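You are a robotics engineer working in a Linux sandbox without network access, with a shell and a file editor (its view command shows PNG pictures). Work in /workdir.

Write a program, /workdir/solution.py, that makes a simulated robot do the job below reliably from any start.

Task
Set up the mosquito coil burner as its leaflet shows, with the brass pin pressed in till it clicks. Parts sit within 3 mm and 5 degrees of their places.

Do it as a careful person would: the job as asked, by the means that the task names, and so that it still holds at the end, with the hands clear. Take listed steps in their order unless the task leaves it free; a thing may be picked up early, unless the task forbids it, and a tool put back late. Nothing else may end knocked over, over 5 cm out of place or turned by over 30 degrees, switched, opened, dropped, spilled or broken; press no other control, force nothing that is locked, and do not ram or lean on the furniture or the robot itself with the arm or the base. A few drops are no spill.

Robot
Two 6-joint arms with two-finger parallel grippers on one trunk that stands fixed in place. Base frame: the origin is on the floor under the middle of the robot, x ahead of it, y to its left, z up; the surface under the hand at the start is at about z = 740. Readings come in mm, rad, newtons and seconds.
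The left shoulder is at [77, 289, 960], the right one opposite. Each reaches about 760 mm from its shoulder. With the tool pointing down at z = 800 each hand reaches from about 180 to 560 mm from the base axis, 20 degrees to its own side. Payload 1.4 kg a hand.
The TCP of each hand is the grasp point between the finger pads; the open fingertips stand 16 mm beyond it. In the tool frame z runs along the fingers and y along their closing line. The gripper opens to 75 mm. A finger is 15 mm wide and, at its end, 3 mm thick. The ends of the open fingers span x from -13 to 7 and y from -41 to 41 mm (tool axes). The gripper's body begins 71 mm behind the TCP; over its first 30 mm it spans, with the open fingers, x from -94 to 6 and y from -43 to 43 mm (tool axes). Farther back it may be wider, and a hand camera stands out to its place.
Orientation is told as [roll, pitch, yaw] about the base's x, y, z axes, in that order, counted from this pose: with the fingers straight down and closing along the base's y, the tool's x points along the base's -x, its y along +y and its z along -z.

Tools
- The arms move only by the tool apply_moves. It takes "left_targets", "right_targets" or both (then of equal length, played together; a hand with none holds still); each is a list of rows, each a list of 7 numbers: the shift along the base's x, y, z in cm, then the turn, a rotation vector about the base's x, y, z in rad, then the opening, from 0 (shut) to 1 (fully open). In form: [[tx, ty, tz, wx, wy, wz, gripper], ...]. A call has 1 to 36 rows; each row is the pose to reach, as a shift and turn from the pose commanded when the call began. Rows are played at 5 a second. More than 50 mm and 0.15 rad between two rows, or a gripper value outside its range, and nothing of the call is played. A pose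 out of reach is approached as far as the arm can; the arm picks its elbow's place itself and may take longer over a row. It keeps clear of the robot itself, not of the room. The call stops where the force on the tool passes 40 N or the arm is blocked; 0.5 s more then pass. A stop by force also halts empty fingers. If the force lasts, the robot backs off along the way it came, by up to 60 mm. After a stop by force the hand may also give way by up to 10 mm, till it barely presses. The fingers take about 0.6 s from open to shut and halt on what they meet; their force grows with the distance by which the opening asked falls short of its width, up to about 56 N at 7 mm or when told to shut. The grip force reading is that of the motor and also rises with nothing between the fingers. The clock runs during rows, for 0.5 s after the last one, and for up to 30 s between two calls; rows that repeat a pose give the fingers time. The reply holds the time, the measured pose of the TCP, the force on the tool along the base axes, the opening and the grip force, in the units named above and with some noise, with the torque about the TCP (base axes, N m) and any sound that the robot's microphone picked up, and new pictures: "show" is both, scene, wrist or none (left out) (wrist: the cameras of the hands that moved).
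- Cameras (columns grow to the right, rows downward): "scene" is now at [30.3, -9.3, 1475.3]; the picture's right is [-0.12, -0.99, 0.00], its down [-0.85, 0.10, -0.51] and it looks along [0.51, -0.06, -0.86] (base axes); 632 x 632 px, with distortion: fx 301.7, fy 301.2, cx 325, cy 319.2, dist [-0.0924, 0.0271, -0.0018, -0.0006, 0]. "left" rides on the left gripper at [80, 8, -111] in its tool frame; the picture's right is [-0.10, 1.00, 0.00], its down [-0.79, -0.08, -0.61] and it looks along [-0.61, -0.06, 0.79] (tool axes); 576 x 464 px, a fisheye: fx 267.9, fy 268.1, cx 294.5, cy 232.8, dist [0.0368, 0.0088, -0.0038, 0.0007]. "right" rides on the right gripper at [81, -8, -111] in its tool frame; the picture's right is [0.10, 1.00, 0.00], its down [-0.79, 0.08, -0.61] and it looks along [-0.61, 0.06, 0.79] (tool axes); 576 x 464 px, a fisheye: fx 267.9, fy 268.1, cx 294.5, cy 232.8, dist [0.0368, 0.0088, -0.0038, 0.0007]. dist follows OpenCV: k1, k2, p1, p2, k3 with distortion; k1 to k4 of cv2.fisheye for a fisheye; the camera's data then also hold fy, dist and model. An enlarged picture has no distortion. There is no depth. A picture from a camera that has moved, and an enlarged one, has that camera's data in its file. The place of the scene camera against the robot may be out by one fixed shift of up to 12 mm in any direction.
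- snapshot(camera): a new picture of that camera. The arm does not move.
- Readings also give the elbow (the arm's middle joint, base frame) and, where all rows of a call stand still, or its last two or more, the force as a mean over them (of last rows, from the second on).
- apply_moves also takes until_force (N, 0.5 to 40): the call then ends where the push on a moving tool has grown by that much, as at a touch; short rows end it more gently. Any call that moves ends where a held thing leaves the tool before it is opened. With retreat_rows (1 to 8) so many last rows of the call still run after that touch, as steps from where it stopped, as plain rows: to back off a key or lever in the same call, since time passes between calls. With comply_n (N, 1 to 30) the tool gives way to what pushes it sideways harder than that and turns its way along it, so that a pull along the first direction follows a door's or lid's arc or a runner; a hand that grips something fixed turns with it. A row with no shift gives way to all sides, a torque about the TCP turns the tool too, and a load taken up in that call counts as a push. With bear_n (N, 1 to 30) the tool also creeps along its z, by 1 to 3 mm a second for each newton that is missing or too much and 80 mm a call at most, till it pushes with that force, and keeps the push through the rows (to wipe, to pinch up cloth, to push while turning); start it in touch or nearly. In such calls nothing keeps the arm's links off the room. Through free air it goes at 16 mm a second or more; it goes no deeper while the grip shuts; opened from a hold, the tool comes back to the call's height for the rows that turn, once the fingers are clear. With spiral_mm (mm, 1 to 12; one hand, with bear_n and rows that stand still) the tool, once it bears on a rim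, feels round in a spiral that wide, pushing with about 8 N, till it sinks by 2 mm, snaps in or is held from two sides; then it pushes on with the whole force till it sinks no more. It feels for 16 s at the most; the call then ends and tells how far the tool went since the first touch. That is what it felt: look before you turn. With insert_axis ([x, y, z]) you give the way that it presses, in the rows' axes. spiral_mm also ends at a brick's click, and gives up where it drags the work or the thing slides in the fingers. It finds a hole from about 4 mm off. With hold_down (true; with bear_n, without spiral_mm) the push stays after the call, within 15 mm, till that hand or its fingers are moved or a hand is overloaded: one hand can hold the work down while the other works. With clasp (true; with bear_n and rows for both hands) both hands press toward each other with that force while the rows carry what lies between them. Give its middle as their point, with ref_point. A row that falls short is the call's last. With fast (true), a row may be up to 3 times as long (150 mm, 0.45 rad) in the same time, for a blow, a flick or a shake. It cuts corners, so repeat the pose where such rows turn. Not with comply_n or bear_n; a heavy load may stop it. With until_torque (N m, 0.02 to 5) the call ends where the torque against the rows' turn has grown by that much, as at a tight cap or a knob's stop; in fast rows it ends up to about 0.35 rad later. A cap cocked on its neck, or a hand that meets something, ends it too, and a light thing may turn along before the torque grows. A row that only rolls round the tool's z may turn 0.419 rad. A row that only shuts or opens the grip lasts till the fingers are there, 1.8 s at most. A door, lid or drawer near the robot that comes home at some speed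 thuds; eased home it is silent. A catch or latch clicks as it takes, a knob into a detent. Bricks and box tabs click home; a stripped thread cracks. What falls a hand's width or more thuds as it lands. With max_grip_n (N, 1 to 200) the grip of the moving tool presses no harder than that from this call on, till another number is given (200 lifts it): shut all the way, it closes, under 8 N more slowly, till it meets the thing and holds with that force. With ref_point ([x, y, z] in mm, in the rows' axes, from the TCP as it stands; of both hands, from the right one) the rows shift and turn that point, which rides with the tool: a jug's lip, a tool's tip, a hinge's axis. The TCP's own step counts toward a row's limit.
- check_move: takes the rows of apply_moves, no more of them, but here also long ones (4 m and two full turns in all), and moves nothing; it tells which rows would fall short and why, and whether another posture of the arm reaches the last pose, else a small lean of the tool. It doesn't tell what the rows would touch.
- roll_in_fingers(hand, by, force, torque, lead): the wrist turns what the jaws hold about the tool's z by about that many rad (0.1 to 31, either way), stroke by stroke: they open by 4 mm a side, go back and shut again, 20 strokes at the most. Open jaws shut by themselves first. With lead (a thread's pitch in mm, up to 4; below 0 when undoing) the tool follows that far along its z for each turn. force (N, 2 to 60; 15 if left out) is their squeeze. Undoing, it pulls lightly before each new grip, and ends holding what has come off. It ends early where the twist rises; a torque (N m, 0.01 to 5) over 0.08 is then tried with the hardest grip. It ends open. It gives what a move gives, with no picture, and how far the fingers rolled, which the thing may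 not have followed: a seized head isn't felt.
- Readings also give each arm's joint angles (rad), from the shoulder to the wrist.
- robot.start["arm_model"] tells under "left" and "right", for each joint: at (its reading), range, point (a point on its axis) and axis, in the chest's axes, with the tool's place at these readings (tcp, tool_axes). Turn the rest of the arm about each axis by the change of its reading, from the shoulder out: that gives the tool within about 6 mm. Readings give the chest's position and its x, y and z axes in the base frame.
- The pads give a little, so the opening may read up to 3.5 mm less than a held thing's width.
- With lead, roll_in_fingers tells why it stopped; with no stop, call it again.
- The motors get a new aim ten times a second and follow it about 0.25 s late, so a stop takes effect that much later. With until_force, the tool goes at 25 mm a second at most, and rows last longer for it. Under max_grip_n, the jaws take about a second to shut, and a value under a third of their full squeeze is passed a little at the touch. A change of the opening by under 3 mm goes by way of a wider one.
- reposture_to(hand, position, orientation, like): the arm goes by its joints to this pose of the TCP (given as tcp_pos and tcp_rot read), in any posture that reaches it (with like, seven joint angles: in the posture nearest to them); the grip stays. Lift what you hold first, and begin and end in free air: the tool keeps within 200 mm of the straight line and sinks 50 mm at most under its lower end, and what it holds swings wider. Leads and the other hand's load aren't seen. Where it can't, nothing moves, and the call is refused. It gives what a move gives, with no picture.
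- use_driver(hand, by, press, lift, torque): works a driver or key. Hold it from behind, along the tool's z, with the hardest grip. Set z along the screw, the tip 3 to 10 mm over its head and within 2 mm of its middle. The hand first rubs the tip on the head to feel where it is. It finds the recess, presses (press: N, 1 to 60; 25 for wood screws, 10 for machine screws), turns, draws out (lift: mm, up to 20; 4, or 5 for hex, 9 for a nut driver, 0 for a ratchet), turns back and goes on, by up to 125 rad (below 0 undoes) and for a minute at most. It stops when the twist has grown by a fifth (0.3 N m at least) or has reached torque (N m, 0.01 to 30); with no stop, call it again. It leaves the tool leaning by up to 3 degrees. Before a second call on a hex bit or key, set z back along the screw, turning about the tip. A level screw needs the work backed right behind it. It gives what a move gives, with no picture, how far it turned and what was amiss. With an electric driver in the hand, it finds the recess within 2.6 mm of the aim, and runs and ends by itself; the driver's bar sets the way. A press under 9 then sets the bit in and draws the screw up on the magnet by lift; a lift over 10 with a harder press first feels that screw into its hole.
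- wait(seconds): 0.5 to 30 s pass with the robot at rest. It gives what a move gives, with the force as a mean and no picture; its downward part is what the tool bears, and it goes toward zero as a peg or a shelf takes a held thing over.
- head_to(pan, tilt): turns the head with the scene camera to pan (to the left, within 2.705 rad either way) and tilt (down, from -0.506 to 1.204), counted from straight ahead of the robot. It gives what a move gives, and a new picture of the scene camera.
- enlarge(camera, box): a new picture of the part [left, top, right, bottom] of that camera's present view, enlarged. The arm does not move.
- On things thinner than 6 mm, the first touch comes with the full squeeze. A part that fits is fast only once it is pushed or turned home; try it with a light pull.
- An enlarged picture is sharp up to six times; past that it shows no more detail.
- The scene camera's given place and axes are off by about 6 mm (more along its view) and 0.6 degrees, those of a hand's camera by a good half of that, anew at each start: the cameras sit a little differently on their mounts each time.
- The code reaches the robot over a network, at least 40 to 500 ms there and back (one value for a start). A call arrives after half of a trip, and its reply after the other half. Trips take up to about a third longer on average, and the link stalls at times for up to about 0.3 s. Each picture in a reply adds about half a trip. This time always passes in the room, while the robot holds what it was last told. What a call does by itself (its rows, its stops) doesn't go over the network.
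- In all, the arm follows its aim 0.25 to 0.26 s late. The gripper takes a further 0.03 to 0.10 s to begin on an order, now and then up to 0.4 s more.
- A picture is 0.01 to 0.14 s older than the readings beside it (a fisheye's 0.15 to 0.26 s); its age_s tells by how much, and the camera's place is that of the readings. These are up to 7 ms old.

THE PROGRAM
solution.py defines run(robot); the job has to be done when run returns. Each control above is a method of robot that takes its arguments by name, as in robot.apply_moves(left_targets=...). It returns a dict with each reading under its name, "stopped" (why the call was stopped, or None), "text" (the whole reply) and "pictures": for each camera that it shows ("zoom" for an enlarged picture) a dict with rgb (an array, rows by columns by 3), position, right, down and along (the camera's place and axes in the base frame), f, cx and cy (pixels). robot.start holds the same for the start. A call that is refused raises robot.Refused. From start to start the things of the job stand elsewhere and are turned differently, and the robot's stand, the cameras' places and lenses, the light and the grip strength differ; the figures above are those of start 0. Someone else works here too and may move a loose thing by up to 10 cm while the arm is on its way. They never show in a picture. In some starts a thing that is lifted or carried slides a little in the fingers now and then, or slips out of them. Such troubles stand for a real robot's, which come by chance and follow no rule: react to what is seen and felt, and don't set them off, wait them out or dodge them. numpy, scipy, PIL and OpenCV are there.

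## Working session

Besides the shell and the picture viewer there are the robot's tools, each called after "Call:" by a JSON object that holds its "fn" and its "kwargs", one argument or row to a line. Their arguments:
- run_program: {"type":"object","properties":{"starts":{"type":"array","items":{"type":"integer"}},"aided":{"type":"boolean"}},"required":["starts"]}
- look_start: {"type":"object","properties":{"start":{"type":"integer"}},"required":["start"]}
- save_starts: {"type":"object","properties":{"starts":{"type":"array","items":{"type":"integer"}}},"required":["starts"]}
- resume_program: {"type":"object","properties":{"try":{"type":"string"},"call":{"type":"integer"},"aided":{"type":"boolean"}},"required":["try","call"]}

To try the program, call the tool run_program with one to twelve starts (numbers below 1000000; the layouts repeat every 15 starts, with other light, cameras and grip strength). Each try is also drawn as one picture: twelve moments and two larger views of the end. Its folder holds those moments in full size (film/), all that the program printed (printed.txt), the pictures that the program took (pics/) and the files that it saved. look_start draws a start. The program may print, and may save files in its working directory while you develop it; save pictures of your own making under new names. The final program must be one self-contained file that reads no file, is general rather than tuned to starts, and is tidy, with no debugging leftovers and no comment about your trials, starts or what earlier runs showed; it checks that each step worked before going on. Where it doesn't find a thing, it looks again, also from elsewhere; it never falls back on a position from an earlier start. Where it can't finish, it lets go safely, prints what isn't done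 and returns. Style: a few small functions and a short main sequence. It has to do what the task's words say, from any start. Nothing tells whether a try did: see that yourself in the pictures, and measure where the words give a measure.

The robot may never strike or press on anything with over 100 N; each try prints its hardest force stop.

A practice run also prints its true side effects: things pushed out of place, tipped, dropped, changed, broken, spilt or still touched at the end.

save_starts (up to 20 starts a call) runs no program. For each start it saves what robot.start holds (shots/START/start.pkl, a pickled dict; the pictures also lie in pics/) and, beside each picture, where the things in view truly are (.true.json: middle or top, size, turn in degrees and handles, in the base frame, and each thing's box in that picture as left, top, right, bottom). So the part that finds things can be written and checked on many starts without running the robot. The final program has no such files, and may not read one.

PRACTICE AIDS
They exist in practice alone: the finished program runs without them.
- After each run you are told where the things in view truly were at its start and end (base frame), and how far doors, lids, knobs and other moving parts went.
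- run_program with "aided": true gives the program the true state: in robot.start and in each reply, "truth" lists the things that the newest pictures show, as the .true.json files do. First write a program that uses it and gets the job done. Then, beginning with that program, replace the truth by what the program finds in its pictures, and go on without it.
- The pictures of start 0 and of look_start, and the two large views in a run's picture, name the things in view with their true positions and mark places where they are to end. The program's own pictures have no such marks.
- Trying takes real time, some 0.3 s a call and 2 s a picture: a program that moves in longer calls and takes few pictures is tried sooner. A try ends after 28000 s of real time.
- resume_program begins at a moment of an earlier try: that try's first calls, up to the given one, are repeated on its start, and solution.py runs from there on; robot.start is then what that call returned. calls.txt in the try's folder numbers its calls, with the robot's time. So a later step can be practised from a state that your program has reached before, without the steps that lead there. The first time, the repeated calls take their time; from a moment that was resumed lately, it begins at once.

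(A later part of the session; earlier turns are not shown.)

```bash
cd /workdir && ls && cat src/a_shapes.py && cat src/b_vision.py
```

```text
__pycache__
build.py
dev.py
explib.py
fit0.py
mont.py
pics
runs
shots
solution.py
src
start0
t1.py
t10.py
t11.py
t2.py
t3.py
t4.py
t5.py
t6.py
t7.py
t8.py
t9.py
tmp
x_arm.py
x_dbg.py
"""Set up the mosquito coil burner: ash pan, brass pin, coil and cover go onto the dish in turn.

The head camera tells roughly where the parts lie. The hand's camera then fits each part's
outline, and the hand is steered by what it sees. Lengths are in mm, poses are 4 x 4 matrices.
"""
from itertools import product

import cv2
import numpy as np
from scipy.spatial.transform import Rotation

TABLE = 740.0
X, Y, UP = np.eye(3)
FINGERS_DOWN = np.diag([-1.0, 1.0, -1.0])
FULL_GAP = 75.0
inv, norm = np.linalg.inv, np.linalg.norm


class Trouble(Exception):
    """A step did not go as it should."""


# ---------------------------------------------------------------- geometry

def frame(place=(0, 0, 0), axes=np.eye(3)):
    pose = np.eye(4)
    pose[:3, :3], pose[:3, 3] = axes, place
    return pose


def turn(vector):
    return cv2.Rodrigues(np.asarray(vector, float))[0]


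def turn_of(axes):
    return Rotation.from_matrix(axes).as_rotvec()


def swing(start, end):
    """The least turn that takes one direction into another."""
    axis = np.cross(start, end)
    return turn(axis / (norm(axis) + 1e-12) * np.arctan2(norm(axis), start @ end))


def carry(pose, points):
    return np.asarray(points) @ pose[:3, :3].T + pose[:3, 3]


def raised(pose, height):
    return frame(UP * height) @ pose


def lean(pose):
    """Degrees between a pose's z axis and the vertical."""
    return np.degrees(np.arccos(np.clip(pose[2, 2], -1, 1)))


def heading(direction):
    return np.arctan2(direction[1], direction[0])


def polar(radius, angle, height):
    return np.stack(np.broadcast_arrays(radius * np.cos(angle), radius * np.sin(angle), height), -1)


def along(line, spacing=1.5):
    """Evenly spaced points on a polyline, and the line's direction at each."""
    line = np.asarray(line, float)
    run = np.r_[0, np.cumsum(norm(np.diff(line, axis=0), axis=1))]
    count = max(1, round(run[-1] / spacing))
    marks = (np.arange(count) + 0.5) * run[-1] / count
    here, ahead = (np.stack([np.interp(marks + d, run, c) for c in line.T], 1) for d in (0, 0.01))
    return here, (ahead - here) * 100


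def sampled(lines, spacing):
    return (np.vstack(column) for column in zip(*(along(line, spacing) for line in lines)))


# ---------------------------------------------------------------- shapes

class Part:
    """A round part, given by the (radius, height) corners of its section.

    `rings` are the corners that show as circles, `seat` is the height of its foot in the finished
    burner, `entry` how far above that it begins to engage, `hold` the height at which it is gripped,
    `width` its width there and `colour` its ranges of hue (degrees) and saturation.
    """

    def __init__(self, name, section, rings, colour, seat=0, entry=0, hold=0, width=0, squeeze=0):
        self.name, self.section, self.rings, self.colour = name, np.array(section, float), rings, colour
        self.seat, self.entry, self.hold, self.width, self.squeeze = seat, entry, hold, width, squeeze
        self.radius, self.height = self.section.max(0)
        self.middle = UP * self.height / 2
        self.size = np.hypot(self.radius, self.height / 2)
        solid = np.zeros((900, 700), np.uint8)
        cv2.fillPoly(solid, [np.round(self.section * 10 + [0, 10]).astype(np.int32)], 1)
        self.solid = cv2.erode(solid, np.ones((3, 3), np.uint8)) > 0

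    def contains(self, points):
        row = np.clip(points[..., 2] * 10 + 10.5, 0, 899).astype(int)
        return self.solid[row, np.minimum(np.hypot(points[..., 0], points[..., 1]) * 10 + 0.5, 699).astype(int)]

    def lines(self, eye):
        """Its circles, and the contours of its flanks as seen from `eye`."""
        (r, z), (dr, dz) = self.section.T, np.diff(self.section, axis=0).T
        grazing = np.arccos(np.clip((r[:-1] + (eye[2] - z[:-1]) * dr / (dz + 1e-9)) / norm(eye[:2]), -1, 1))
        lines = [polar(r[i], np.linspace(0, 2 * np.pi, 121), z[i]) for i in self.rings]
        for i, side in product(np.flatnonzero(dz >= 0), (-1, 1)):
            if 0 < grazing[i] < np.pi and dz[i] > 2:
                lines.append(polar(r[i:i + 2], heading(eye) + side * grazing[i], z[i:i + 2]))
            if i and i not in self.rings and dz[i - 1] >= 0 and r[i] * (grazing[i] - grazing[i - 1]) > 1:
                lines.append(polar(r[i], heading(eye) + side * np.linspace(grazing[i - 1], grazing[i], 40), z[i]))
        return lines


class Coil(Part):
    """A flat spiral band whose outer end lies along x."""

    def lines(self, eye):
        outer, inner = np.linspace(-5.2 * np.pi, 0, 240), np.linspace(0, -4.3 * np.pi, 200)
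        face = self.height if eye[2] > 0 else 0
        rim = 28.8 + outer * 7.5 / (2 * np.pi)
        return [np.vstack([polar(rim, outer, face), polar(24.3 + inner * 7.5 / (2 * np.pi), inner, face)]),
                polar(rim[-92:], outer[-92:], self.height - face)]

    def contains(self, points):
        rim = 28.6 - np.mod(-np.arctan2(points[..., 1], points[..., 0]), 2 * np.pi) * 7.5 / (2 * np.pi)
        return (np.hypot(points[..., 0], points[..., 1]) < rim) & (abs(points[..., 2] - 2.5) < 2.4)


class Fingers:
    """Both fingers at a given gap, in the tool's frame."""
    OUTLINE = np.array([(-38.7, 1.5, -21.6), (-17.3, 0.1, 2), (-4.6, 0, 15.9), (5.8, 0, 16), (6.5, 2.7, 16.1),
                        (6.5, 7.6, -11), (6.6, 13.5, -25.5)])
    middle, size = np.zeros(3), 60.0

    def __init__(self, gap):
        self.gap = gap

    def lines(self, eye):
        return [(self.OUTLINE + Y * self.gap / 2) * [1, side, 1] for side in (-1, 1)]

    def contains(self, points):
        x, y, z = points[..., 0], abs(points[..., 1]) - self.gap / 2, points[..., 2]
        return ((z < 17) & (z > -70) & (x < 7.5) & (x > 0.91 * z - 20.5) & (y > -0.5)
                & (y < np.maximum(6.5 - 0.18 * z, 4 - 0.42 * z)))


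DISH = Part("dish", [(0, 0), (57, 0), (59.5, 5), (61.7, 12), (63, 20), (62, 29), (61, 30), (56, 30), (55.5, 22.3),
                     (49, 22.3), (49, 12.5), (10.7, 12.5), (10.7, 33), (4.3, 33), (4.3, 18), (0, 18)],
            [5, 6, 7, 9, 11, 12, 13], (170, 203, 0.45, 1))
PAN = Part("ash pan", [(11.5, 0), (46.5, 0), (47, 12), (44.6, 12), (44.6, 3), (15.9, 3), (15.9, 20), (12.5, 20),
                       (11.5, 19)],
           [1, 2, 3, 5, 6, 7], (0, 360, 0, 0.25), seat=12.5, entry=20.5, hold=13.5, width=31.8, squeeze=25)
PIN = Part("pin", [(0, 0), (3, 0), (3.8, 0.8), (3.8, 12.3), (12.9, 12.3), (12.9, 23.2), (11.9, 23.95), (3.8, 23.95),
                   (6.55, 32), (1.5, 32), (1.5, 38.7), (0.46, 43), (0, 43)],
           [2, 4, 5, 7, 8], (22, 62, 0.6, 1), seat=20.7, entry=12.3, hold=21.5, width=25.8, squeeze=40)
COIL = Coil("coil", [(2.75, 0), (28.8, 0), (28.8, 5), (2.75, 5)],
            [], (100, 165, 0.22, 1), seat=52.7, entry=11, hold=2.5, width=50.5, squeeze=6)
COVER = Part("cover", [(52, 0), (55, 0), (55.3, 16), (54.9, 30), (50.4, 42), (39.3, 52), (22.9, 58), (10.2, 59),
                       (11.6, 76.8), (8.1, 80), (0, 80), (0, 56), (36, 50), (52, 30)],
             [1, 7], (3, 38, 0.47, 1), seat=22.3, entry=7.7, hold=70, width=22.5, squeeze=30)
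STEPS = (PAN, PIN, COIL, COVER)


# ---------------------------------------------------------------- seeing

def camera_pose(picture):
    axes = np.column_stack([picture[key] for key in ("right", "down", "along")])
    return frame(picture["position"], turn(turn_of(axes)))


class View:
    """An enlarged picture, the pose of its camera, and the (shape, pose) pairs that may hide things in it."""

    def __init__(self, picture, camera, screens=()):
        self.camera, self.eye, self.screens = camera, camera[:3, 3], list(screens)
        self.focal, self.centre = picture["f"], np.array([picture["cx"], picture["cy"]])
        self.image = cv2.GaussianBlur(picture["rgb"].astype(np.float32), (0, 0), 0.9)

    def project(self, points):
        local = carry(inv(self.camera), points)
        return local[..., :2] / local[..., 2:] * self.focal + self.centre

    def ray(self, pixel):
        return self.camera[:3, :3] @ np.r_[(pixel - self.centre) / self.focal, 1]

    def outline(self, shape, pose, spacing):
        """The visible edge points of a shape, with their directions, in its own frame."""
        points, directions = sampled(shape.lines(carry(inv(pose), self.eye)), spacing)
        pixels = self.project(carry(pose, points))
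        seen = ((pixels > 4) & (pixels < len(self.image) - 5)).all(1)
        for screen, place in self.screens + [(shape, pose)] * isinstance(shape, Part):
            start = carry(inv(place) @ pose, points[seen])
            sight = carry(inv(place), self.eye) - start
            steps = np.cumsum(np.linspace(0.4, 2, 110))[:, None, None]
            seen[seen] = ~screen.contains(start + steps * sight / norm(sight, axis=1)[:, None]).any(0)
        return points[seen], directions[seen]

    def trace(self, pose, points, directions):
        """Pixels of edge points and the edges' normals there."""
        pixels = self.project(carry(pose, points))
        tangents = self.project(carry(pose, points + 0.01 * directions)) - pixels
        return pixels, tangents[:, ::-1] * [1, -1] / (norm(tangents, axis=1)[:, None] + 1e-12)

    def nearest_edges(self, pixels, normals, spread):
        """How far along each normal the likeliest edge lies, and its weight."""
        offsets = np.arange(-3 * spread - 2, 3 * spread + 2.1, 0.5)
        grid = pixels[:, None] + normals[:, None] * offsets[:, None]
        strips = [(grid + side * normals[:, None, ::-1] * [1, -1]).astype(np.float32) for side in (-2, 0, 2)]
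        shade = sum(cv2.remap(self.image, s, None, cv2.INTER_CUBIC, borderMode=cv2.BORDER_REPLICATE) for s in strips) / 3
        slope = norm(shade[:, 2:] - shade[:, :-2], axis=2) / (shade.mean((1, 2))[:, None] + 30)
        before, here, after = slope[:, :-2], slope[:, 1:-1], slope[:, 2:]
        place = offsets[2:-2] + 0.25 * (before - after) / np.minimum(before - 2 * here + after, -1e-9)
        weight = ((here >= before) & (here > after)) * here ** 2 / (here ** 2 + 0.05 ** 2)
        weight = weight * np.exp(-0.5 * (place / spread) ** 2)
        return place[np.arange(len(place)), weight.argmax(1)] * (weight.max(1) > 0), weight.max(1)

    def slope_maps(self, step, margin):
        """Edge strength at every `step`-th pixel, for each of twelve directions."""
        small = cv2.GaussianBlur(np.log(self.image + 25), (0, 0), 0.8 * step)[::step, ::step]
        gx, gy = cv2.Sobel(small, -1, 1, 0) / 8, cv2.Sobel(small, -1, 0, 1) / 8
        slopes = np.array([norm(gx * np.cos(a) + gy * np.sin(a), axis=2) for a in np.arange(12) * np.pi / 12])
        slopes = np.maximum(slopes - np.roll(slopes, 6, 0), 0).astype(np.float32)
        return np.pad(slopes / (slopes + 0.04), ((0, 0), (margin, margin), (margin, margin)))

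    def variants(self, shape, pose, depth, tip):
        """A pose brought up to `depth` mm nearer and farther, and tipped by up to `tip` rad."""
        middle = carry(pose, shape.middle)
        sight = middle - self.eye
        across = np.cross(sight, pose[:3, 2]) / norm(np.cross(sight, pose[:3, 2]))
        depths, tips, rolls = (np.arange(-int(limit / step), int(limit / step) + 1) * step
                               for limit, step in ((depth / norm(sight), 0.02), (tip, 0.035), (tip, 0.06)))
        return [frame(middle + d * sight, turn(t * across + r * sight / norm(sight))) @ frame(-middle) @ pose
                for d, t, r in product(depths, tips, rolls)]

    def search(self, shape, guesses, doubt):
        """Slide variants of each guess across the picture; the likeliest (pose, edges, guess) triples."""
        reach, depth, tip = doubt
        scale = self.focal / norm(carry(guesses[0], shape.middle) - self.eye)
        step = max(2, round(scale * shape.size / 55))
        span = int(min(reach * scale, 300) / step) + 1
        maps, width, found = self.slope_maps(step, span), 2 * span + 1, []
        for guess in guesses:
            edges = self.outline(shape, guess, shape.size / 12)
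            for pose in self.variants(shape, guess, depth, tip):
                pixels, normals = self.trace(pose, *edges)
                cells = np.round(np.clip(pixels, 0, len(self.image) - step) / step).astype(int)
                votes = np.zeros((width, width), np.float32)
                for (u, v), kind in zip(cells, np.round(heading(normals.T) * 12 / np.pi).astype(int) % 12):
                    votes += maps[kind, v:v + width, u:u + width]
                shift = (np.array(np.unravel_index(votes.argmax(), votes.shape))[::-1] - span) * step
                middle = carry(pose, shape.middle)
                slide = swing(middle - self.eye, self.ray(self.project(middle) + shift))
                found.append((votes.max() / (len(pixels) + 10), frame(self.eye, slide) @ frame(-self.eye) @ pose,
                              edges, guess))
        return [item[1:] for item in sorted(found, key=lambda item: -item[0])[:8]]

    def refine(self, shape, pose, edges, spreads, slack):
        """Pull a pose onto the edges in the picture; `slack` says how freely it shifts (mm) and turns (rad).

        Returns the pose and the share of its edges that the picture bears out.
        """
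        if len(edges[0]) < 15:
            return pose, 0.0
        start, stiffness = pose, np.diag(50 / np.square(slack))
        for spread in spreads:
            pixels, normals = self.trace(pose, *edges)
            miss, weight = self.nearest_edges(pixels, normals, spread)
            world, middle = carry(pose, edges[0]), carry(pose, shape.middle)
            pull = np.stack([((self.project(world + 0.01 * axis) - pixels) * normals).sum(1) * 100
                             for axis in (X, Y, UP)], 1)
            rows = np.hstack([pull, np.cross(world - middle, pull)])
            drift = np.r_[middle - carry(start, shape.middle), turn_of(pose[:3, :3] @ start[:3, :3].T)]
            trusted = rows.T * weight * 3000 / len(weight)
            step = np.linalg.solve(trusted @ rows + stiffness, trusted @ miss - stiffness @ drift)
            pose = frame(middle + step[:3], turn(step[3:])) @ frame(-middle) @ pose
        return pose, weight.mean()

    def find(self, shape, guesses, doubt, slack=(20, 20, 20, 0.1, 0.1, 0.2)):
        """The best pose of a shape near the guesses, and its score.

        `doubt` is how far off they may be: across the view (mm), along it (mm) and in tilt (rad).
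        """
        reach, depth, tip = doubt
        found = self.search(shape, guesses, doubt)
        if reach > 20:
            pose, _, guess = found[0]
            sight, before = carry(pose, shape.middle) - self.eye, carry(guess, shape.middle) - self.eye
            centred = frame(sight * norm(before) / norm(sight) - before) @ guess
            found += self.search(shape, [centred], (15, depth, tip))
        fits = [self.refine(shape, pose, edges, (5, 4, 3, 3, 2, 2, 1.5), slack) for pose, edges, _ in found]
        pose, score = max(fits, key=lambda fit: fit[1])
        for spreads in ((3, 2.5, 2, 2), (1.5,) * 5):
            pose, score = self.refine(shape, pose, self.outline(shape, pose, shape.size / 40), spreads, slack)
        return pose, score


def enlarged(robot, name, lens, camera, points, screens=()):
    """A view through the camera `name` that just takes in the given points."""
    local = carry(inv(camera), points)
    flat = local[:, :2] / np.maximum(local[:, 2:], 20)
    low, high = np.clip(flat.min(0), -1.2, 1), np.clip(flat.max(0), -1, 1.2)
    half = max((high - low).max() / 2, 50 / lens["f"])
    corners = (low + high) / 2 + half * np.array([(-1, -1), (-1, 1), (1, -1), (1, 1)])
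    if lens.get("model") == "fisheye":
        corners *= (np.arctan(norm(corners, axis=1)) / norm(corners, axis=1))[:, None]
    u, v = (corners * lens["f"] + [lens["cx"], lens["cy"]]).T
    limit = np.array(lens["rgb"].shape[1::-1])
    first = np.clip([u[:2].max(), v[::2].max()], 0, limit - 60)
    last = np.clip([u[2:].min(), v[1::2].min()], first + 60, limit)
    picture = robot.enlarge(camera=name, box=[int(edge) for edge in (*first, *last)])["pictures"]["zoom"]
    return View(picture, camera, screens)


def hull(part, pose, margin=0):
    """Points on the circles that bound a part."""
    angles = np.arange(12) * np.pi / 6
    return carry(pose, np.vstack([polar(part.radius + margin, angles, z) for z in (-margin / 2, part.height + margin / 2)]))


def patches(view, part, count=4):
    """Where patches of a part's colour and size stand alone on the table, the likeliest first."""
    grid = np.stack(np.meshgrid(np.arange(170, 820, 2.0), np.arange(-520, 520, 2.0), [TABLE + 22]), -1)[:, :, 0]
    top = cv2.remap(view.image, view.project(grid).astype(np.float32), None, cv2.INTER_LINEAR)
    hue, saturation, _ = cv2.split(cv2.cvtColor(top / 255, cv2.COLOR_RGB2HSV))
    h0, h1, s0, s1 = part.colour
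    own = np.float32((hue >= h0) & (hue <= h1) & (saturation >= s0) & (saturation <= s1))
    table = np.float32((abs(hue - 217) < 16) & (saturation > 0.25))
    distance = np.hypot(*np.mgrid[-52:53, -52:53]) * 2
    disc, ring = np.float32(distance < 0.85 * part.radius), np.float32(abs(distance - 1.25 * part.radius - 12) < 7)
    inside, beside, free = (cv2.filter2D(mask, -1, k / k.sum()) for mask, k in ((own, disc), (own, ring), (table, ring)))
    merit = (inside - beside) * (0.6 + 0.4 * free)
    found = []
    while len(found) < count and merit.max() > 0.15:
        best = np.unravel_index(merit.argmax(), merit.shape)
        found.append((grid[best], merit[best]))
        merit[norm(grid - grid[best], axis=2) < part.radius + 20] = 0
    return found
```

```bash
cd /workdir && cat src/c_arm.py && cat src/d_job.py
```

```text
# ---------------------------------------------------------------- arms

PAD = np.array([0.0, 0.0, 10.0])
HAND = np.array([(x, y, z) for x, y, z in product((-94, -45, 6), (-48, 0, 48), (-71, -110))]
                + [(x, y, z) for x, y, z in product((75, 103), (-22, 22), (-108, -136))]
                + [(x, y, -55) for x, y in product((-58, 8), (-55, 55))] + [(40, 0, -125), (-10, 0, -190)], float)
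DITHER = np.array([5, 15, -12, 9, 8, 7]) / 1000
STIFFNESS = np.array([80, 80, 80, 11, 10, 10]) * 1000.0


def attitude(yaw, tilt):
    """Tool axes with the fingers leaning by `tilt` toward the heading `yaw`."""
    return turn(UP * yaw) @ turn(-Y * tilt) @ FINGERS_DOWN


class Arm:
    """One arm. Its soft joints stick and sag: fine moves end in a fading dither and learn the sag."""

    def __init__(self, robot, name):
        self.robot, self.name, self.side = robot, name, 1 if name == "left" else -1
        model, chest = robot.start["arm_model"][name], np.array(robot.start["chest position"])
        self.used = np.flatnonzero(norm(model["axis"], axis=1))
        self.home, self.limits, pivots, axes = (np.array(model[key])[self.used] for key in ("at", "range", "point", "axis"))
        self.pivots, self.axes = pivots + chest, axes / norm(axes, axis=1)[:, None]
        self.limits += [[0.05, -0.05], [0.05, -0.05], [0.35, -0.4], [0.03, -0.03], [0.1, -0.1], [0.05, -0.05]]
        self.tool = frame(chest + model["tcp"], turn(turn_of(np.transpose(model["tool_axes"]))))
        self.reading, self.sag, self.bend = robot.start, np.zeros(6), np.eye(4)
        self.command = self.joints
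        self.opening, self.load, self.held = 1.0, None, None
        self.lens = robot.start["pictures"][name]
        self.mount = inv(self.pose) @ camera_pose(self.lens)

    @property
    def pose(self):
        """The tool's pose: as read, and bent by what the camera last showed."""
        axes = Rotation.from_euler("xyz", self.reading[self.name + "_tcp_rot"]).as_matrix() @ FINGERS_DOWN
        return frame(self.reading[self.name + "_tcp_pos"], axes) @ self.bend

    @property
    def gap(self):
        return self.reading[self.name + "_finger_gap"]

    @property
    def joints(self):
        return self.solve(self.pose, np.array(self.reading[self.name + "_joint angles"])[self.used], 0.25)[0]

    def bearing(self, place):
        return heading(place[:2] - self.pivots[0, :2])

    def forward(self, joints):
        """Tool poses and Jacobians for joint angles (any number of sets at once)."""
        poses, pivots, axes = np.eye(4), [], []
        for pivot, axis, angle in zip(self.pivots, self.axes, np.moveaxis(joints - self.home, -1, 0)):
            link = np.zeros(angle.shape + (4, 4)) + np.eye(4)
            link[..., :3, :3] = Rotation.from_rotvec(angle[..., None] * axis).as_matrix()
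            link[..., :3, 3] = pivot - link[..., :3, :3] @ pivot
            poses = poses @ link
            pivots.append(poses[..., :3, :] @ np.r_[pivot, 1])
            axes.append(poses[..., :3, :3] @ axis)
        poses = poses @ self.tool @ self.bend
        jacobian = np.concatenate([np.cross(axes, poses[..., :3, 3] - np.array(pivots)), axes], -1)
        return poses, np.moveaxis(jacobian, 0, -1)

    def solve(self, poses, joints=None, leeway=0.0):
        """Joint angles that come nearest to tool poses, and by how much (mm) they miss."""
        if joints is None:
            joints = np.zeros(poses.shape[:-2] + (6,)) + [0, 0.6, 1.6, 0.6, 1.57, 0]
            joints[..., 0] = -heading((poses[..., :2, 3] - self.pivots[0, :2]).T)
        weights = np.array([1, 1, 1, 200, 200, 200.0])
        for _ in range(40):
            reached, jacobian = self.forward(joints)
            twist = turn_of(poses[..., :3, :3] @ np.swapaxes(reached[..., :3, :3], -1, -2))
            error = np.concatenate([(poses - reached)[..., :3, 3], twist], -1) * weights
            if abs(error).max() < 0.005:
                break
            back = np.swapaxes(jacobian, -1, -2) * weights
            step = np.linalg.solve(back @ np.swapaxes(back, -1, -2) + 25 * np.eye(6), back @ error[..., None])[..., 0]
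            step /= np.maximum(1, abs(step).max(-1, keepdims=True) / 0.4)
            joints = np.clip(joints + step, self.limits[:, 0] - leeway, self.limits[:, 1] + leeway)
        return joints, norm(error, axis=-1)

    def play(self, path, **options):
        """Command the joints along a path."""
        for first in range(0, len(path), 35):
            origin, *poses = self.forward(np.vstack([self.command, path[first:first + 35]]))[0]
            rows = [[*(pose - origin)[:3, 3] / 10, *turn_of(pose[:3, :3] @ origin[:3, :3].T), self.opening]
                    for pose in poses + poses[-1:]]
            self.reading = self.robot.apply_moves(**{self.name + "_targets": np.array(rows).tolist()}, **options)
            self.command = path[first:first + 35][-1]
            if self.reading["stopped"]:
                self.command = self.joints
                raise Trouble(f"the {self.name} arm was stopped: {self.reading['stopped']}")

    def route(self, goal, pace):
        """Joint commands that lead to a pose at `pace` mm a row."""
        end = self.solve(goal, self.joints if norm((goal - self.pose)[:3, 3]) < 80 else None)[0] + self.sag
        probe = self.forward(np.linspace(self.command, end, 13))[0]
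        strides = norm(np.diff(probe[:, :3, 3], axis=0), axis=1)
        turns = norm(turn_of(probe[1:, :3, :3] @ np.swapaxes(probe[:-1, :3, :3], 1, 2)), axis=1)
        return np.linspace(self.command, end, int(12 * max(strides.max() / pace, turns.max() / 0.1)) + 2)[1:]

    def glide(self, goal, pace=25.0):
        self.play(self.route(goal, pace))

    def settle(self, goal, pace=10.0, shake=1.9, learn=0.6):
        """Go to a pose and shake the joints loose there. Only a free hand should `learn` from the miss."""
        path = self.route(goal, pace)
        end = path[-1]
        swings = np.linspace(shake, 0.6, 12) * (-1) ** np.arange(12) * np.r_[0.6, np.ones(11)]
        self.play(np.vstack([path, end + swings[:, None] * DITHER, end]))
        self.sag = np.clip(self.sag + learn * (end - self.sag - self.joints), -0.06, 0.06)

    def grip(self, gap, force=200):
        self.opening = float(np.clip(gap / FULL_GAP, 0, 1))
        self.play(np.tile(self.command, (4, 1)), max_grip_n=force)

    def view(self, points, screens=()):
        return enlarged(self.robot, self.name, self.lens, self.pose @ self.mount, points, screens)

    def calibrate(self):
        """Find where the hand's camera truly sits, from the outline of the open fingers."""
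        fingers = Fingers(self.gap)
        view = self.view(carry(self.pose, [(6, -58, 24), (6, 58, 24), (-20, 0, -20)]))
        pose, score = view.find(fingers, [self.pose], (14, 22, 0), slack=(20, 20, 20, 0.003, 0.003, 0.003))
        if score > 0.8:
            self.mount = inv(pose) @ view.camera
        return score > 0.8

    def level(self, pose):
        """Correct the tool's attitude by a part that is known to stand level; returns the part's corrected pose."""
        tool = self.pose
        right = frame(tool[:3, 3], swing(pose[:3, 2], UP)) @ frame(-tool[:3, 3])
        self.bend = self.bend @ inv(tool) @ right @ tool
        return right @ pose


# ---------------------------------------------------------------- planning

FAR, NEAR = (60, 36, 0.145), (8, 7, 0.04)
TILTS = np.radians(np.arange(0, 66, 5))
TURNS = np.radians(np.arange(-72, 73, 12))


def canonical(part, pose):
    """A round part's pose without its meaningless spin."""
    return pose if isinstance(part, Coil) else frame(pose[:3, 3], swing(UP, pose[:3, 2]))


def grasp(part, yaw, tilt):
    """The tool's pose, in the part's frame, when it holds the part."""
    spot = UP * part.hold
    if isinstance(part, Coil):
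        spot = spot + polar(1.9, (yaw + np.pi / 2) % np.pi + np.pi, 0)
    return frame(spot, attitude(yaw, tilt)) @ frame(-PAD)


def spins(angles):
    return np.array([frame(axes=turn(UP * angle)) for angle in angles])


def clearance(points, things):
    """The least distance of each set of points from some upright cylinders (x, y, radius, top)."""
    room = np.full(points.shape[:-2], 100.0)
    for x, y, radius, top in things:
        beside = np.hypot(points[..., 0] - x, points[..., 1] - y) - radius
        room = np.minimum(room, np.hypot(np.maximum(beside, 0), np.maximum(points[..., 2] - top, 0)).min(-1))
    return room


def spread(poses, points):
    """The same points carried by each of several poses."""
    return points @ np.swapaxes(poses[..., :3, :3], -1, -2) + poses[..., None, :3, 3]


def awkwardness(arm, tools, target, gap, things):
    """A cost for working at each tool pose; infinite where it is out of reach or would hit something."""
    joints, miss = arm.solve(np.concatenate([tools, raised(tools, 45)]))
    (joints, _), miss = np.split(joints, 2), miss.reshape(2, -1).max(0)
    body = spread(tools, HAND)
    fingers = spread(tools, np.vstack(Fingers(gap).lines(None)))
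    sight = np.linspace((tools @ arm.mount)[:, :3, 3], target, 8)[1:-1].swapaxes(0, 1)
    room = np.minimum(clearance(body, things), body[..., 2].min(-1) - TABLE)
    room = np.minimum(room, clearance(fingers, things) + 8)
    margin = np.minimum(joints - arm.limits[:, 0], arm.limits[:, 1] - joints)
    cost = (np.maximum(30 - room, 0) / 8 + np.maximum(25 - clearance(sight, things), 0) / 10
            + 8 * np.maximum([0.1, 0.1, 0.45, 0.1, 0.2, 0.2] - margin, 0).sum(-1)
            + 0.5 * abs(joints[:, 5]) + 0.5 * abs(joints[:, 4] - np.pi / 2))
    return np.where((miss < 1) & (room > 11) & (fingers[..., 2].min(-1) > TABLE - 3), cost, np.inf)


# ---------------------------------------------------------------- the job

class Burner(Part):
    """The dish, partly hidden by the parts that are in it."""

    def __init__(self, placed):
        super().__init__(DISH.name, DISH.section, DISH.rings, DISH.colour)
        self.placed = placed

    def contains(self, points):
        inside = super().contains(points)
        for part in self.placed:
            inside |= part.contains(points - UP * part.seat)
        return inside


def resting_poses(part):
    """The ways in which a part may lie, with its middle over the origin."""
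    turned = spins(np.arange(24) * np.pi / 12)
    if part is COIL:
        return [list(turned)]
    if part is PIN:
        return [[frame()], list(turned @ frame(UP * part.radius, turn(Y * np.pi / 2)) @ frame(-part.middle))]
    return [[frame()]]


class Job:
    def __init__(self, robot):
        self.robot, self.arms = robot, [Arm(robot, "left"), Arm(robot, "right")]
        self.placed, self.where, self.rest, self.head_error = [], {}, [], 0.0
        self.burner = Burner(self.placed)

    # ---- looking

    def survey(self, parts):
        """Find parts with the head camera, from other angles too if need be."""
        missing = list(parts)
        for pan, tilt in ((0, 1.0), (0.35, 0.9), (-0.35, 0.9)):
            lens = self.robot.head_to(pan=pan, tilt=tilt)["pictures"]["scene"]
            corners = [(x, y, TABLE) for x, y in product((200, 800), (-470, 490))]
            overview = enlarged(self.robot, "scene", lens, camera_pose(lens), corners)
            missing = [part for part in missing if not self.spot(part, lens, overview)]
            if not missing:
                return
        raise Trouble("cannot see the " + ", ".join(part.name for part in missing))

    def spot(self, part, lens, overview):
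        """Look closely at each patch of the part's colour, and note the one that has its shape."""
        fits, camera = [], raised(overview.camera, self.head_error)
        for place, merit in patches(overview, part):
            place = place + UP * self.head_error
            view = enlarged(self.robot, "scene", lens, camera, hull(part, frame(place - part.middle), 35))
            for poses in resting_poses(part):
                guesses = [frame(place - carry(pose, part.middle)) @ pose for pose in poses]
                pose, score = view.find(part, guesses, (20, 45 * (part is not PIN), 0), (20, 20, 20, 0.02, 0.02, 0.3))
                fits.append((score, merit, pose, max(poses, key=lambda p: np.trace(p[:3, :3].T @ pose[:3, :3]))))
            if max(fit[0] for fit in fits) > 0.64:
                break
        score, _, pose, resting = max(fits, key=lambda fit: fit[0] + 0.3 * fit[1], default=(0, 0, None, None))
        if score < 0.5:
            return False
        middle, height = carry(pose, part.middle), TABLE + carry(resting, part.middle)[2]
        if part is self.burner:
            self.head_error += height - middle[2]
            middle[2] = height
        elif part is PIN or middle[2] < height + 18:
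            middle += (middle - view.eye) * (height - middle[2]) / (middle - view.eye)[2]
        self.where[part] = frame(middle - carry(resting, part.middle)) @ resting
        self.where[part] = canonical(part, self.where[part])
        if part is COIL and not self.rest:
            self.rest = [(*carry(pose, X * x)[:2], r, TABLE + z) for x, r, z in ((0, 10, 43), (0, 45, 18), (70, 50, 18))]
        return True

    def look(self, arm, part, doubt, screens=()):
        """Measure a part on the table with the hand's camera."""
        screens = [(Fingers(arm.gap), arm.pose), *screens] + ([(arm.load, arm.pose @ arm.held)] if arm.load else [])
        for doubt in (doubt, (30, 20, 0.11)):
            view = arm.view(hull(part, self.where[part], doubt[0] * 0.7), screens)
            pose, score = view.find(part, [self.where[part]], doubt)
            if score > 0.6:
                self.where[part] = canonical(part, arm.level(pose) if lean(pose) < 11 else pose)
                return self.where[part]
        raise Trouble(f"the {part.name} is not where it was")

    def look_at_load(self, arm, screens=()):
        """Measure how the part lies in the fingers."""
        part, guess = arm.load, arm.pose @ arm.held
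        for doubt in ((4, 3, 0), (15, 12, 0.25)):
            view = arm.view(hull(part, guess, doubt[0] + 2), [(Fingers(arm.gap), arm.pose), *screens])
            pose, score = view.find(part, [guess], doubt)
            if score > 0.58:
                arm.held = inv(arm.pose) @ frame(pose[:3, 3], swing(guess[:3, 2], pose[:3, 2]) @ guess[:3, :3])
                return
        raise Trouble(f"the {part.name} has shifted in the fingers")

    # ---- choosing

    def things(self, *skip):
        """Upright cylinders round everything on the table but the given parts."""
        tops = {part: hull(part, pose)[:, 2].max() for part, pose in self.where.items()}
        tops[self.burner] += max([0] + [part.seat + part.height - DISH.height for part in self.placed])
        return self.rest + [(*carry(pose, part.middle)[:2], part.size if lean(pose) > 20 else part.radius, tops[part])
                            for part, pose in self.where.items() if part not in skip and part not in self.placed]

    def best_spin(self, arm, part, held, place, things):
        """The cost and the pose of the best way round to set a held part down at a place."""
        tool = inv(held)
        poses = frame(place) @ spins(np.arange(30) * np.pi / 15 + arm.bearing(place) - heading(tool[:3, 1]) + np.pi / 2)
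        costs = awkwardness(arm, poses @ tool, place + part.middle, part.width + 12, things)
        return costs.min(), poses[costs.argmin()]

    def seat(self, part):
        return carry(self.where[self.burner], UP * part.seat)

    def plan(self, part):
        """The arm and the grasp that serve best both to take the part and to fit it."""
        pose, options = self.where[part], []
        for arm, tilt in product(self.arms, TILTS):
            yaws = arm.bearing(pose[:3, 3]) - heading(pose[:3, 0]) + TURNS
            grasps = np.array([grasp(part, yaw, tilt) for yaw in yaws])
            things = self.things(part)
            costs = awkwardness(arm, pose @ grasps, carry(pose, part.middle), part.width + 24,
                                things[len(self.rest) * (part is COIL):])
            if part is COIL:
                costs[abs(np.cos(yaws)) < 0.6] = np.inf
            if np.isfinite(costs.min()):
                best = grasps[costs.argmin()]
                fitting = self.best_spin(arm, part, inv(best), self.seat(part), self.things(part, self.burner))[0]
                options.append((costs.min() + fitting + 2 * abs(tilt - 0.2), arm, best))
        cost, arm, best = min(options, key=lambda option: option[0], default=(np.inf, None, None))
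        if not np.isfinite(cost):
            raise Trouble(f"no way to reach the {part.name}")
        return arm, best

    # ---- moving

    def travel(self, arm, goal):
        """Go to a pose at the lowest height that passes safely over everything."""
        points = np.vstack([HAND, *Fingers(arm.gap).lines(None), hull(arm.load, arm.held) if arm.load else PAD])
        things = [(x, y, radius + 20, top) for x, y, radius, top in self.things(arm.load)]
        for height in np.arange(min(arm.pose[2, 3], goal[2, 3]), TABLE + 260, 12):
            ends = np.array([raised(pose, max(height - pose[2, 3], 0)) for pose in (arm.pose, goal)])
            swept = spread(arm.forward(np.linspace(*arm.solve(ends)[0], 20))[0], points)
            if min(clearance(swept, things).min(), swept[..., 2].min() - TABLE) > 24:
                break
        for last, pose in zip((arm.pose, *ends), (*ends, goal)):
            if norm(pose - last) > 0.1:
                arm.glide(pose, 22 if arm.load else 35)

    def park(self, arm):
        self.travel(arm, frame((200, 480 * arm.side, 960), attitude(0.7 * arm.side, 0)))

    def pick(self, part):
        """Take a part from the table; returns the arm that holds it."""
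        arm, hold = self.plan(part)
        arm.opening = min(1, (part.width + 26) / FULL_GAP)
        self.travel(arm, raised(self.where[part] @ hold, 65))
        self.look(arm, part, FAR)
        for height in (35, 12):
            arm.settle(raised(self.where[part] @ hold, height))
            self.look(arm, part, (12, 9, 0.04))
        for _ in range(5):
            arm.settle(self.where[part] @ hold, shake=1.6)
            miss = (self.look(arm, part, NEAR) @ hold - arm.pose)[:3, 3]
            if norm(miss) < 1.2:
                break
        if norm(miss) > 3:
            raise Trouble(f"cannot get the fingers round the {part.name}")
        arm.load, arm.held = part, inv(arm.pose) @ self.where[part]
        arm.grip(0, part.squeeze)
        if abs(arm.gap - part.width + 1) > 5:
            raise Trouble(f"the fingers missed the {part.name}")
        arm.settle(raised(arm.pose, 14), pace=3, shake=1.2)
        self.look_at_load(arm)
        return arm

    def aim(self, arm, spin, height):
        """The tool pose that holds the load `height` above its seat."""
        return frame(self.seat(arm.load) + UP * height, spin[:3, :3]) @ inv(arm.held)

    def sight(self, arm, doubt=NEAR):
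        """Measure dish and load; returns how the load stands off its seat."""
        self.look_at_load(arm, [(self.burner, self.where[self.burner])] * (doubt is NEAR))
        self.look(arm, self.burner, doubt)
        return (arm.pose @ arm.held)[:3, 3] - self.seat(arm.load)

    def insert(self, arm, part):
        """Bring the held part over the dish and lower it to its seat."""
        cost, spin = self.best_spin(arm, part, arm.held, self.seat(part), self.things(part, self.burner))
        if not np.isfinite(cost):
            raise Trouble("the dish is out of reach")
        safe = max([part.entry + 35] + [p.seat + p.height + 22 - part.seat for p in self.placed])
        self.travel(arm, self.aim(arm, spin, safe))
        self.sight(arm, FAR)
        arm.settle(self.aim(arm, spin, safe - 10))
        self.sight(arm)
        for _ in range(4):
            for _ in range(6):
                arm.settle(self.aim(arm, spin, part.entry + 4), shake=1.7)
                off = self.sight(arm)
                if norm(off[:2]) < 0.7 and abs(off[2] - part.entry - 4) < 1.5:
                    break
            arm.settle(self.aim(arm, spin, part.entry - 5), pace=1.5, shake=1.3, learn=0)
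            if self.sight(arm)[2] < part.entry - 2.5:
                break
        else:
            raise Trouble(f"the {part.name} does not go in")
        arm.settle(self.aim(arm, spin, 0), pace=2, shake=1.2, learn=0)
        return self.sight(arm)

    def release(self, arm):
        part, self.where[arm.load] = arm.load, canonical(arm.load, arm.pose @ arm.held)
        arm.load = None
        arm.grip(part.width + 18)
        arm.glide(raised(arm.pose, 30), 6)

    def check(self, arm, part):
        """See that a part sits on its seat."""
        dish = self.look(arm, self.burner, NEAR, [(part, self.where[part])])
        view = arm.view(hull(part, self.where[part], 8), [(Fingers(arm.gap), arm.pose), (self.burner, dish)])
        pose, score = view.find(part, [self.where[part]], NEAR)
        off = pose[:3, 3] - self.seat(part)
        if score < 0.5 or norm(off[:2]) > 2.6 or abs(off[2]) > 1.6 or lean(pose) > 4:
            raise Trouble(f"the {part.name} is not on its seat")

    def fit(self, part):
        self.survey([self.burner] + [p for p in STEPS if p not in self.placed])
        arm = self.pick(part)
        self.insert(arm, part)
        self.release(arm)
        self.check(arm, part)
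        self.placed.append(part)
        self.park(arm)


def run(robot):
    job = Job(robot)
    for arm in job.arms:
        arm.calibrate()
        arm.glide(frame((200, 480 * arm.side, 960), attitude(0.7 * arm.side, 0)), 35)
    for part in STEPS:
        job.fit(part)
```

```bash
cd /workdir && cat x_dbg.py build.py dev.py && ls runs start0 start0/pics
```

```text
# ---- development instrumentation
import time as _time
from PIL import Image as _Image
np.set_printoptions(precision=2,suppress=True,linewidth=190)
_KEEP=True;_S={'n':0,'calls':0}
def _overlay(v,shape,pose,text):
    im=np.clip(v.image,0,255).astype(np.uint8); im=(255*(im/255.)**.75).astype(np.uint8)
    P,D=v.outline(shape,pose,shape.size/25)
    if len(P):
        uv,n=v.trace(pose,P,D); d,w=v.nearest_edges(uv,n,1.5)
        for u,g in zip(uv,w>.3): cv2.circle(im,tuple((u*16).round().astype(int)),14,(255,0,255) if g else (255,255,0),-1,cv2.LINE_AA,4)
    im=cv2.resize(im,(576,576))
    cv2.putText(im,text,(4,20),0,.7,(0,0,0),4);cv2.putText(im,text,(4,20),0,.7,(255,255,255),2)
    return im
_find=View.find
def _f(self,shape,guesses,doubt,*a,**k):
    t=_time.time();pose,score=_find(self,shape,guesses,doubt,*a,**k); n=_S['n']=_S['n']+1
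    name=getattr(shape,'name','fingers')
    print(f'      #{n} {name} {score:.2f} at {pose[:3,3].round(1)} lean {lean(pose):.1f} moved {(pose-guesses[0])[:3,3].round(1)} {_time.time()-t:.1f}s')
    _Image.fromarray(_overlay(self,shape,pose,f'{n} {name} {score:.2f}')).save(f'v{n:03d}.jpg',quality=88)
    if _KEEP:
        import pickle; pickle.dump(dict(name=name,rgb=np.clip(self.image,0,255).round().astype(np.uint8),f=self.focal,c=self.centre,camera=self.camera,pose=pose,guess=guesses[0],doubt=doubt,score=score,screens=[(getattr(s,'name',None) or s.gap,p) for s,p in self.screens],placed=[p.name for p in getattr(shape,'placed',[])]),open(f'v{n:03d}.pkl','wb'))
    return pose,score
View.find=_f
def _wrap(cls,name,after=None):
    f=getattr(cls,name)
    def g(self,*a,**k):
        if after is None: print(f'{name}',[x.name for x in a if hasattr(x,'name')])
        r=f(self,*a,**k)
        if after: after(self,r,*a,**k)
        return r
    setattr(cls,name,g)
for _n in ('survey','pick','insert','release','check','park','press','recover','set_down'):
    if hasattr(Job,_n): _wrap(Job,_n)
def _rep(A): r=A.reading; return f"F {np.array(r[A.name+'_wrist_force'])} gap {A.gap} t {r['time']}"+''.join(' '+l for l in r['text'].split('\n') if 'sound' in l or 'click' in l or 'thud' in l)
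_wrap(Arm,'settle',lambda A,r,goal,**k:print(f"    settle {goal[:3,3].round(1)} miss {(A.pose-goal)[:3,3].round(1)} {_rep(A)}"))
_wrap(Arm,'glide',lambda A,r,goal,*a,**k:print(f"    glide {goal[:3,3].round(1)} miss {(A.pose-goal)[:3,3].round(1)} {_rep(A)}"))
_wrap(Arm,'grip',lambda A,r,*a,**k:print(f"    grip {a} force {A.reading[A.name+'_grasp_force']} {_rep(A)}"))
_wrap(Job,'sight',lambda J,r,A,*a:print(f"  OFF {r} lean {lean(A.pose@A.held):.1f} held {carry(A.held,UP*A.load.hold)} bend {np.degrees(turn_of(A.bend[:3,:3])).round(1)}"))
_wrap(Job,'plan',lambda J,r,p:print(f"  plan {r[0].name} tilt {np.degrees(np.arcsin(-(J.where[p]@r[1])[2,0])):.0f} q {r[0].solve(J.where[p]@r[1])[0]}"))
_run=run
def run(robot):
    import traceback,sys
    try: _run(robot)
    except Exception: traceback.print_exc(file=sys.stdout)
import glob,sys
s=''.join(open(f).read() for f in sorted(glob.glob('/workdir/src/*.py')))
for extra in sys.argv[1:]: s+='\n\n'+open(extra).read()
open('/workdir/solution.py','w').write(s); compile(s,'s','exec'); print(len(s.splitlines()),'lines')
import glob,os
import numpy as np, cv2
def source(): return ''.join(open(f).read() for f in sorted(glob.glob('/workdir/src/*.py')))
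exec(compile(source(),'core','exec'))
def overlay(v,items,k=1,size=None,text=''):
    im=np.clip(v.image,0,255).astype(np.uint8); im=(255*(im/255.)**.75).astype(np.uint8)
    if k!=1: im=cv2.resize(im,None,fx=k,fy=k,interpolation=cv2.INTER_CUBIC)
    for shape,pose in items:
        P,D=v.outline(shape,pose,shape.size/25)
        if len(P)==0: continue
        uv,n=v.trace(pose,P,D); d,w=v.nearest_edges(uv,n,1.5)
        for u,g in zip(uv,w>.3): cv2.circle(im,tuple((((u+.5)*k-.5)*16).round().astype(int)),14,(255,0,255) if g else (255,255,0),-1,cv2.LINE_AA,4)
    if size: im=cv2.resize(im,(size,size),interpolation=cv2.INTER_AREA)
    cv2.putText(im,text,(4,16),0,.5,(0,0,0),3);cv2.putText(im,text,(4,16),0,.5,(255,255,255),1)
    return im
def sheet(ims,cols,fn):
    from PIL import Image
    ims=list(ims)
    while len(ims)%cols: ims.append(ims[0]*0)
    Image.fromarray(np.vstack([np.hstack(ims[i:i+cols]) for i in range(0,len(ims),cols)])).save(fn)
NAMES={'burner dish':DISH,'ash pan':PAN,'coil pin':PIN,'mosquito coil':COIL,'burner cover':COVER}
def tool(r,h): return frame(r[h+'_tcp_pos'],Rotation.from_euler('xyz',r[h+'_tcp_rot']).as_matrix()@FINGERS_DOWN)
runs:
001_start0
003_start0
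004_start4
005_start4
006_start12
007_start12
008_start0
008_start1
008_start10
008_start13
008_start14
008_start2
008_start3
008_start5
008_start6
008_start7
008_start8
008_start9
009_start0
009_start5
010_start0
010_start5
011_start0
011_start5
012_start0
012_start5
013_start0
014_start0
015_start0

start0:
pics

start0/pics:
000_left.json
000_left.png
000_right.json
000_right.png
000_scene.json
000_scene.png
```

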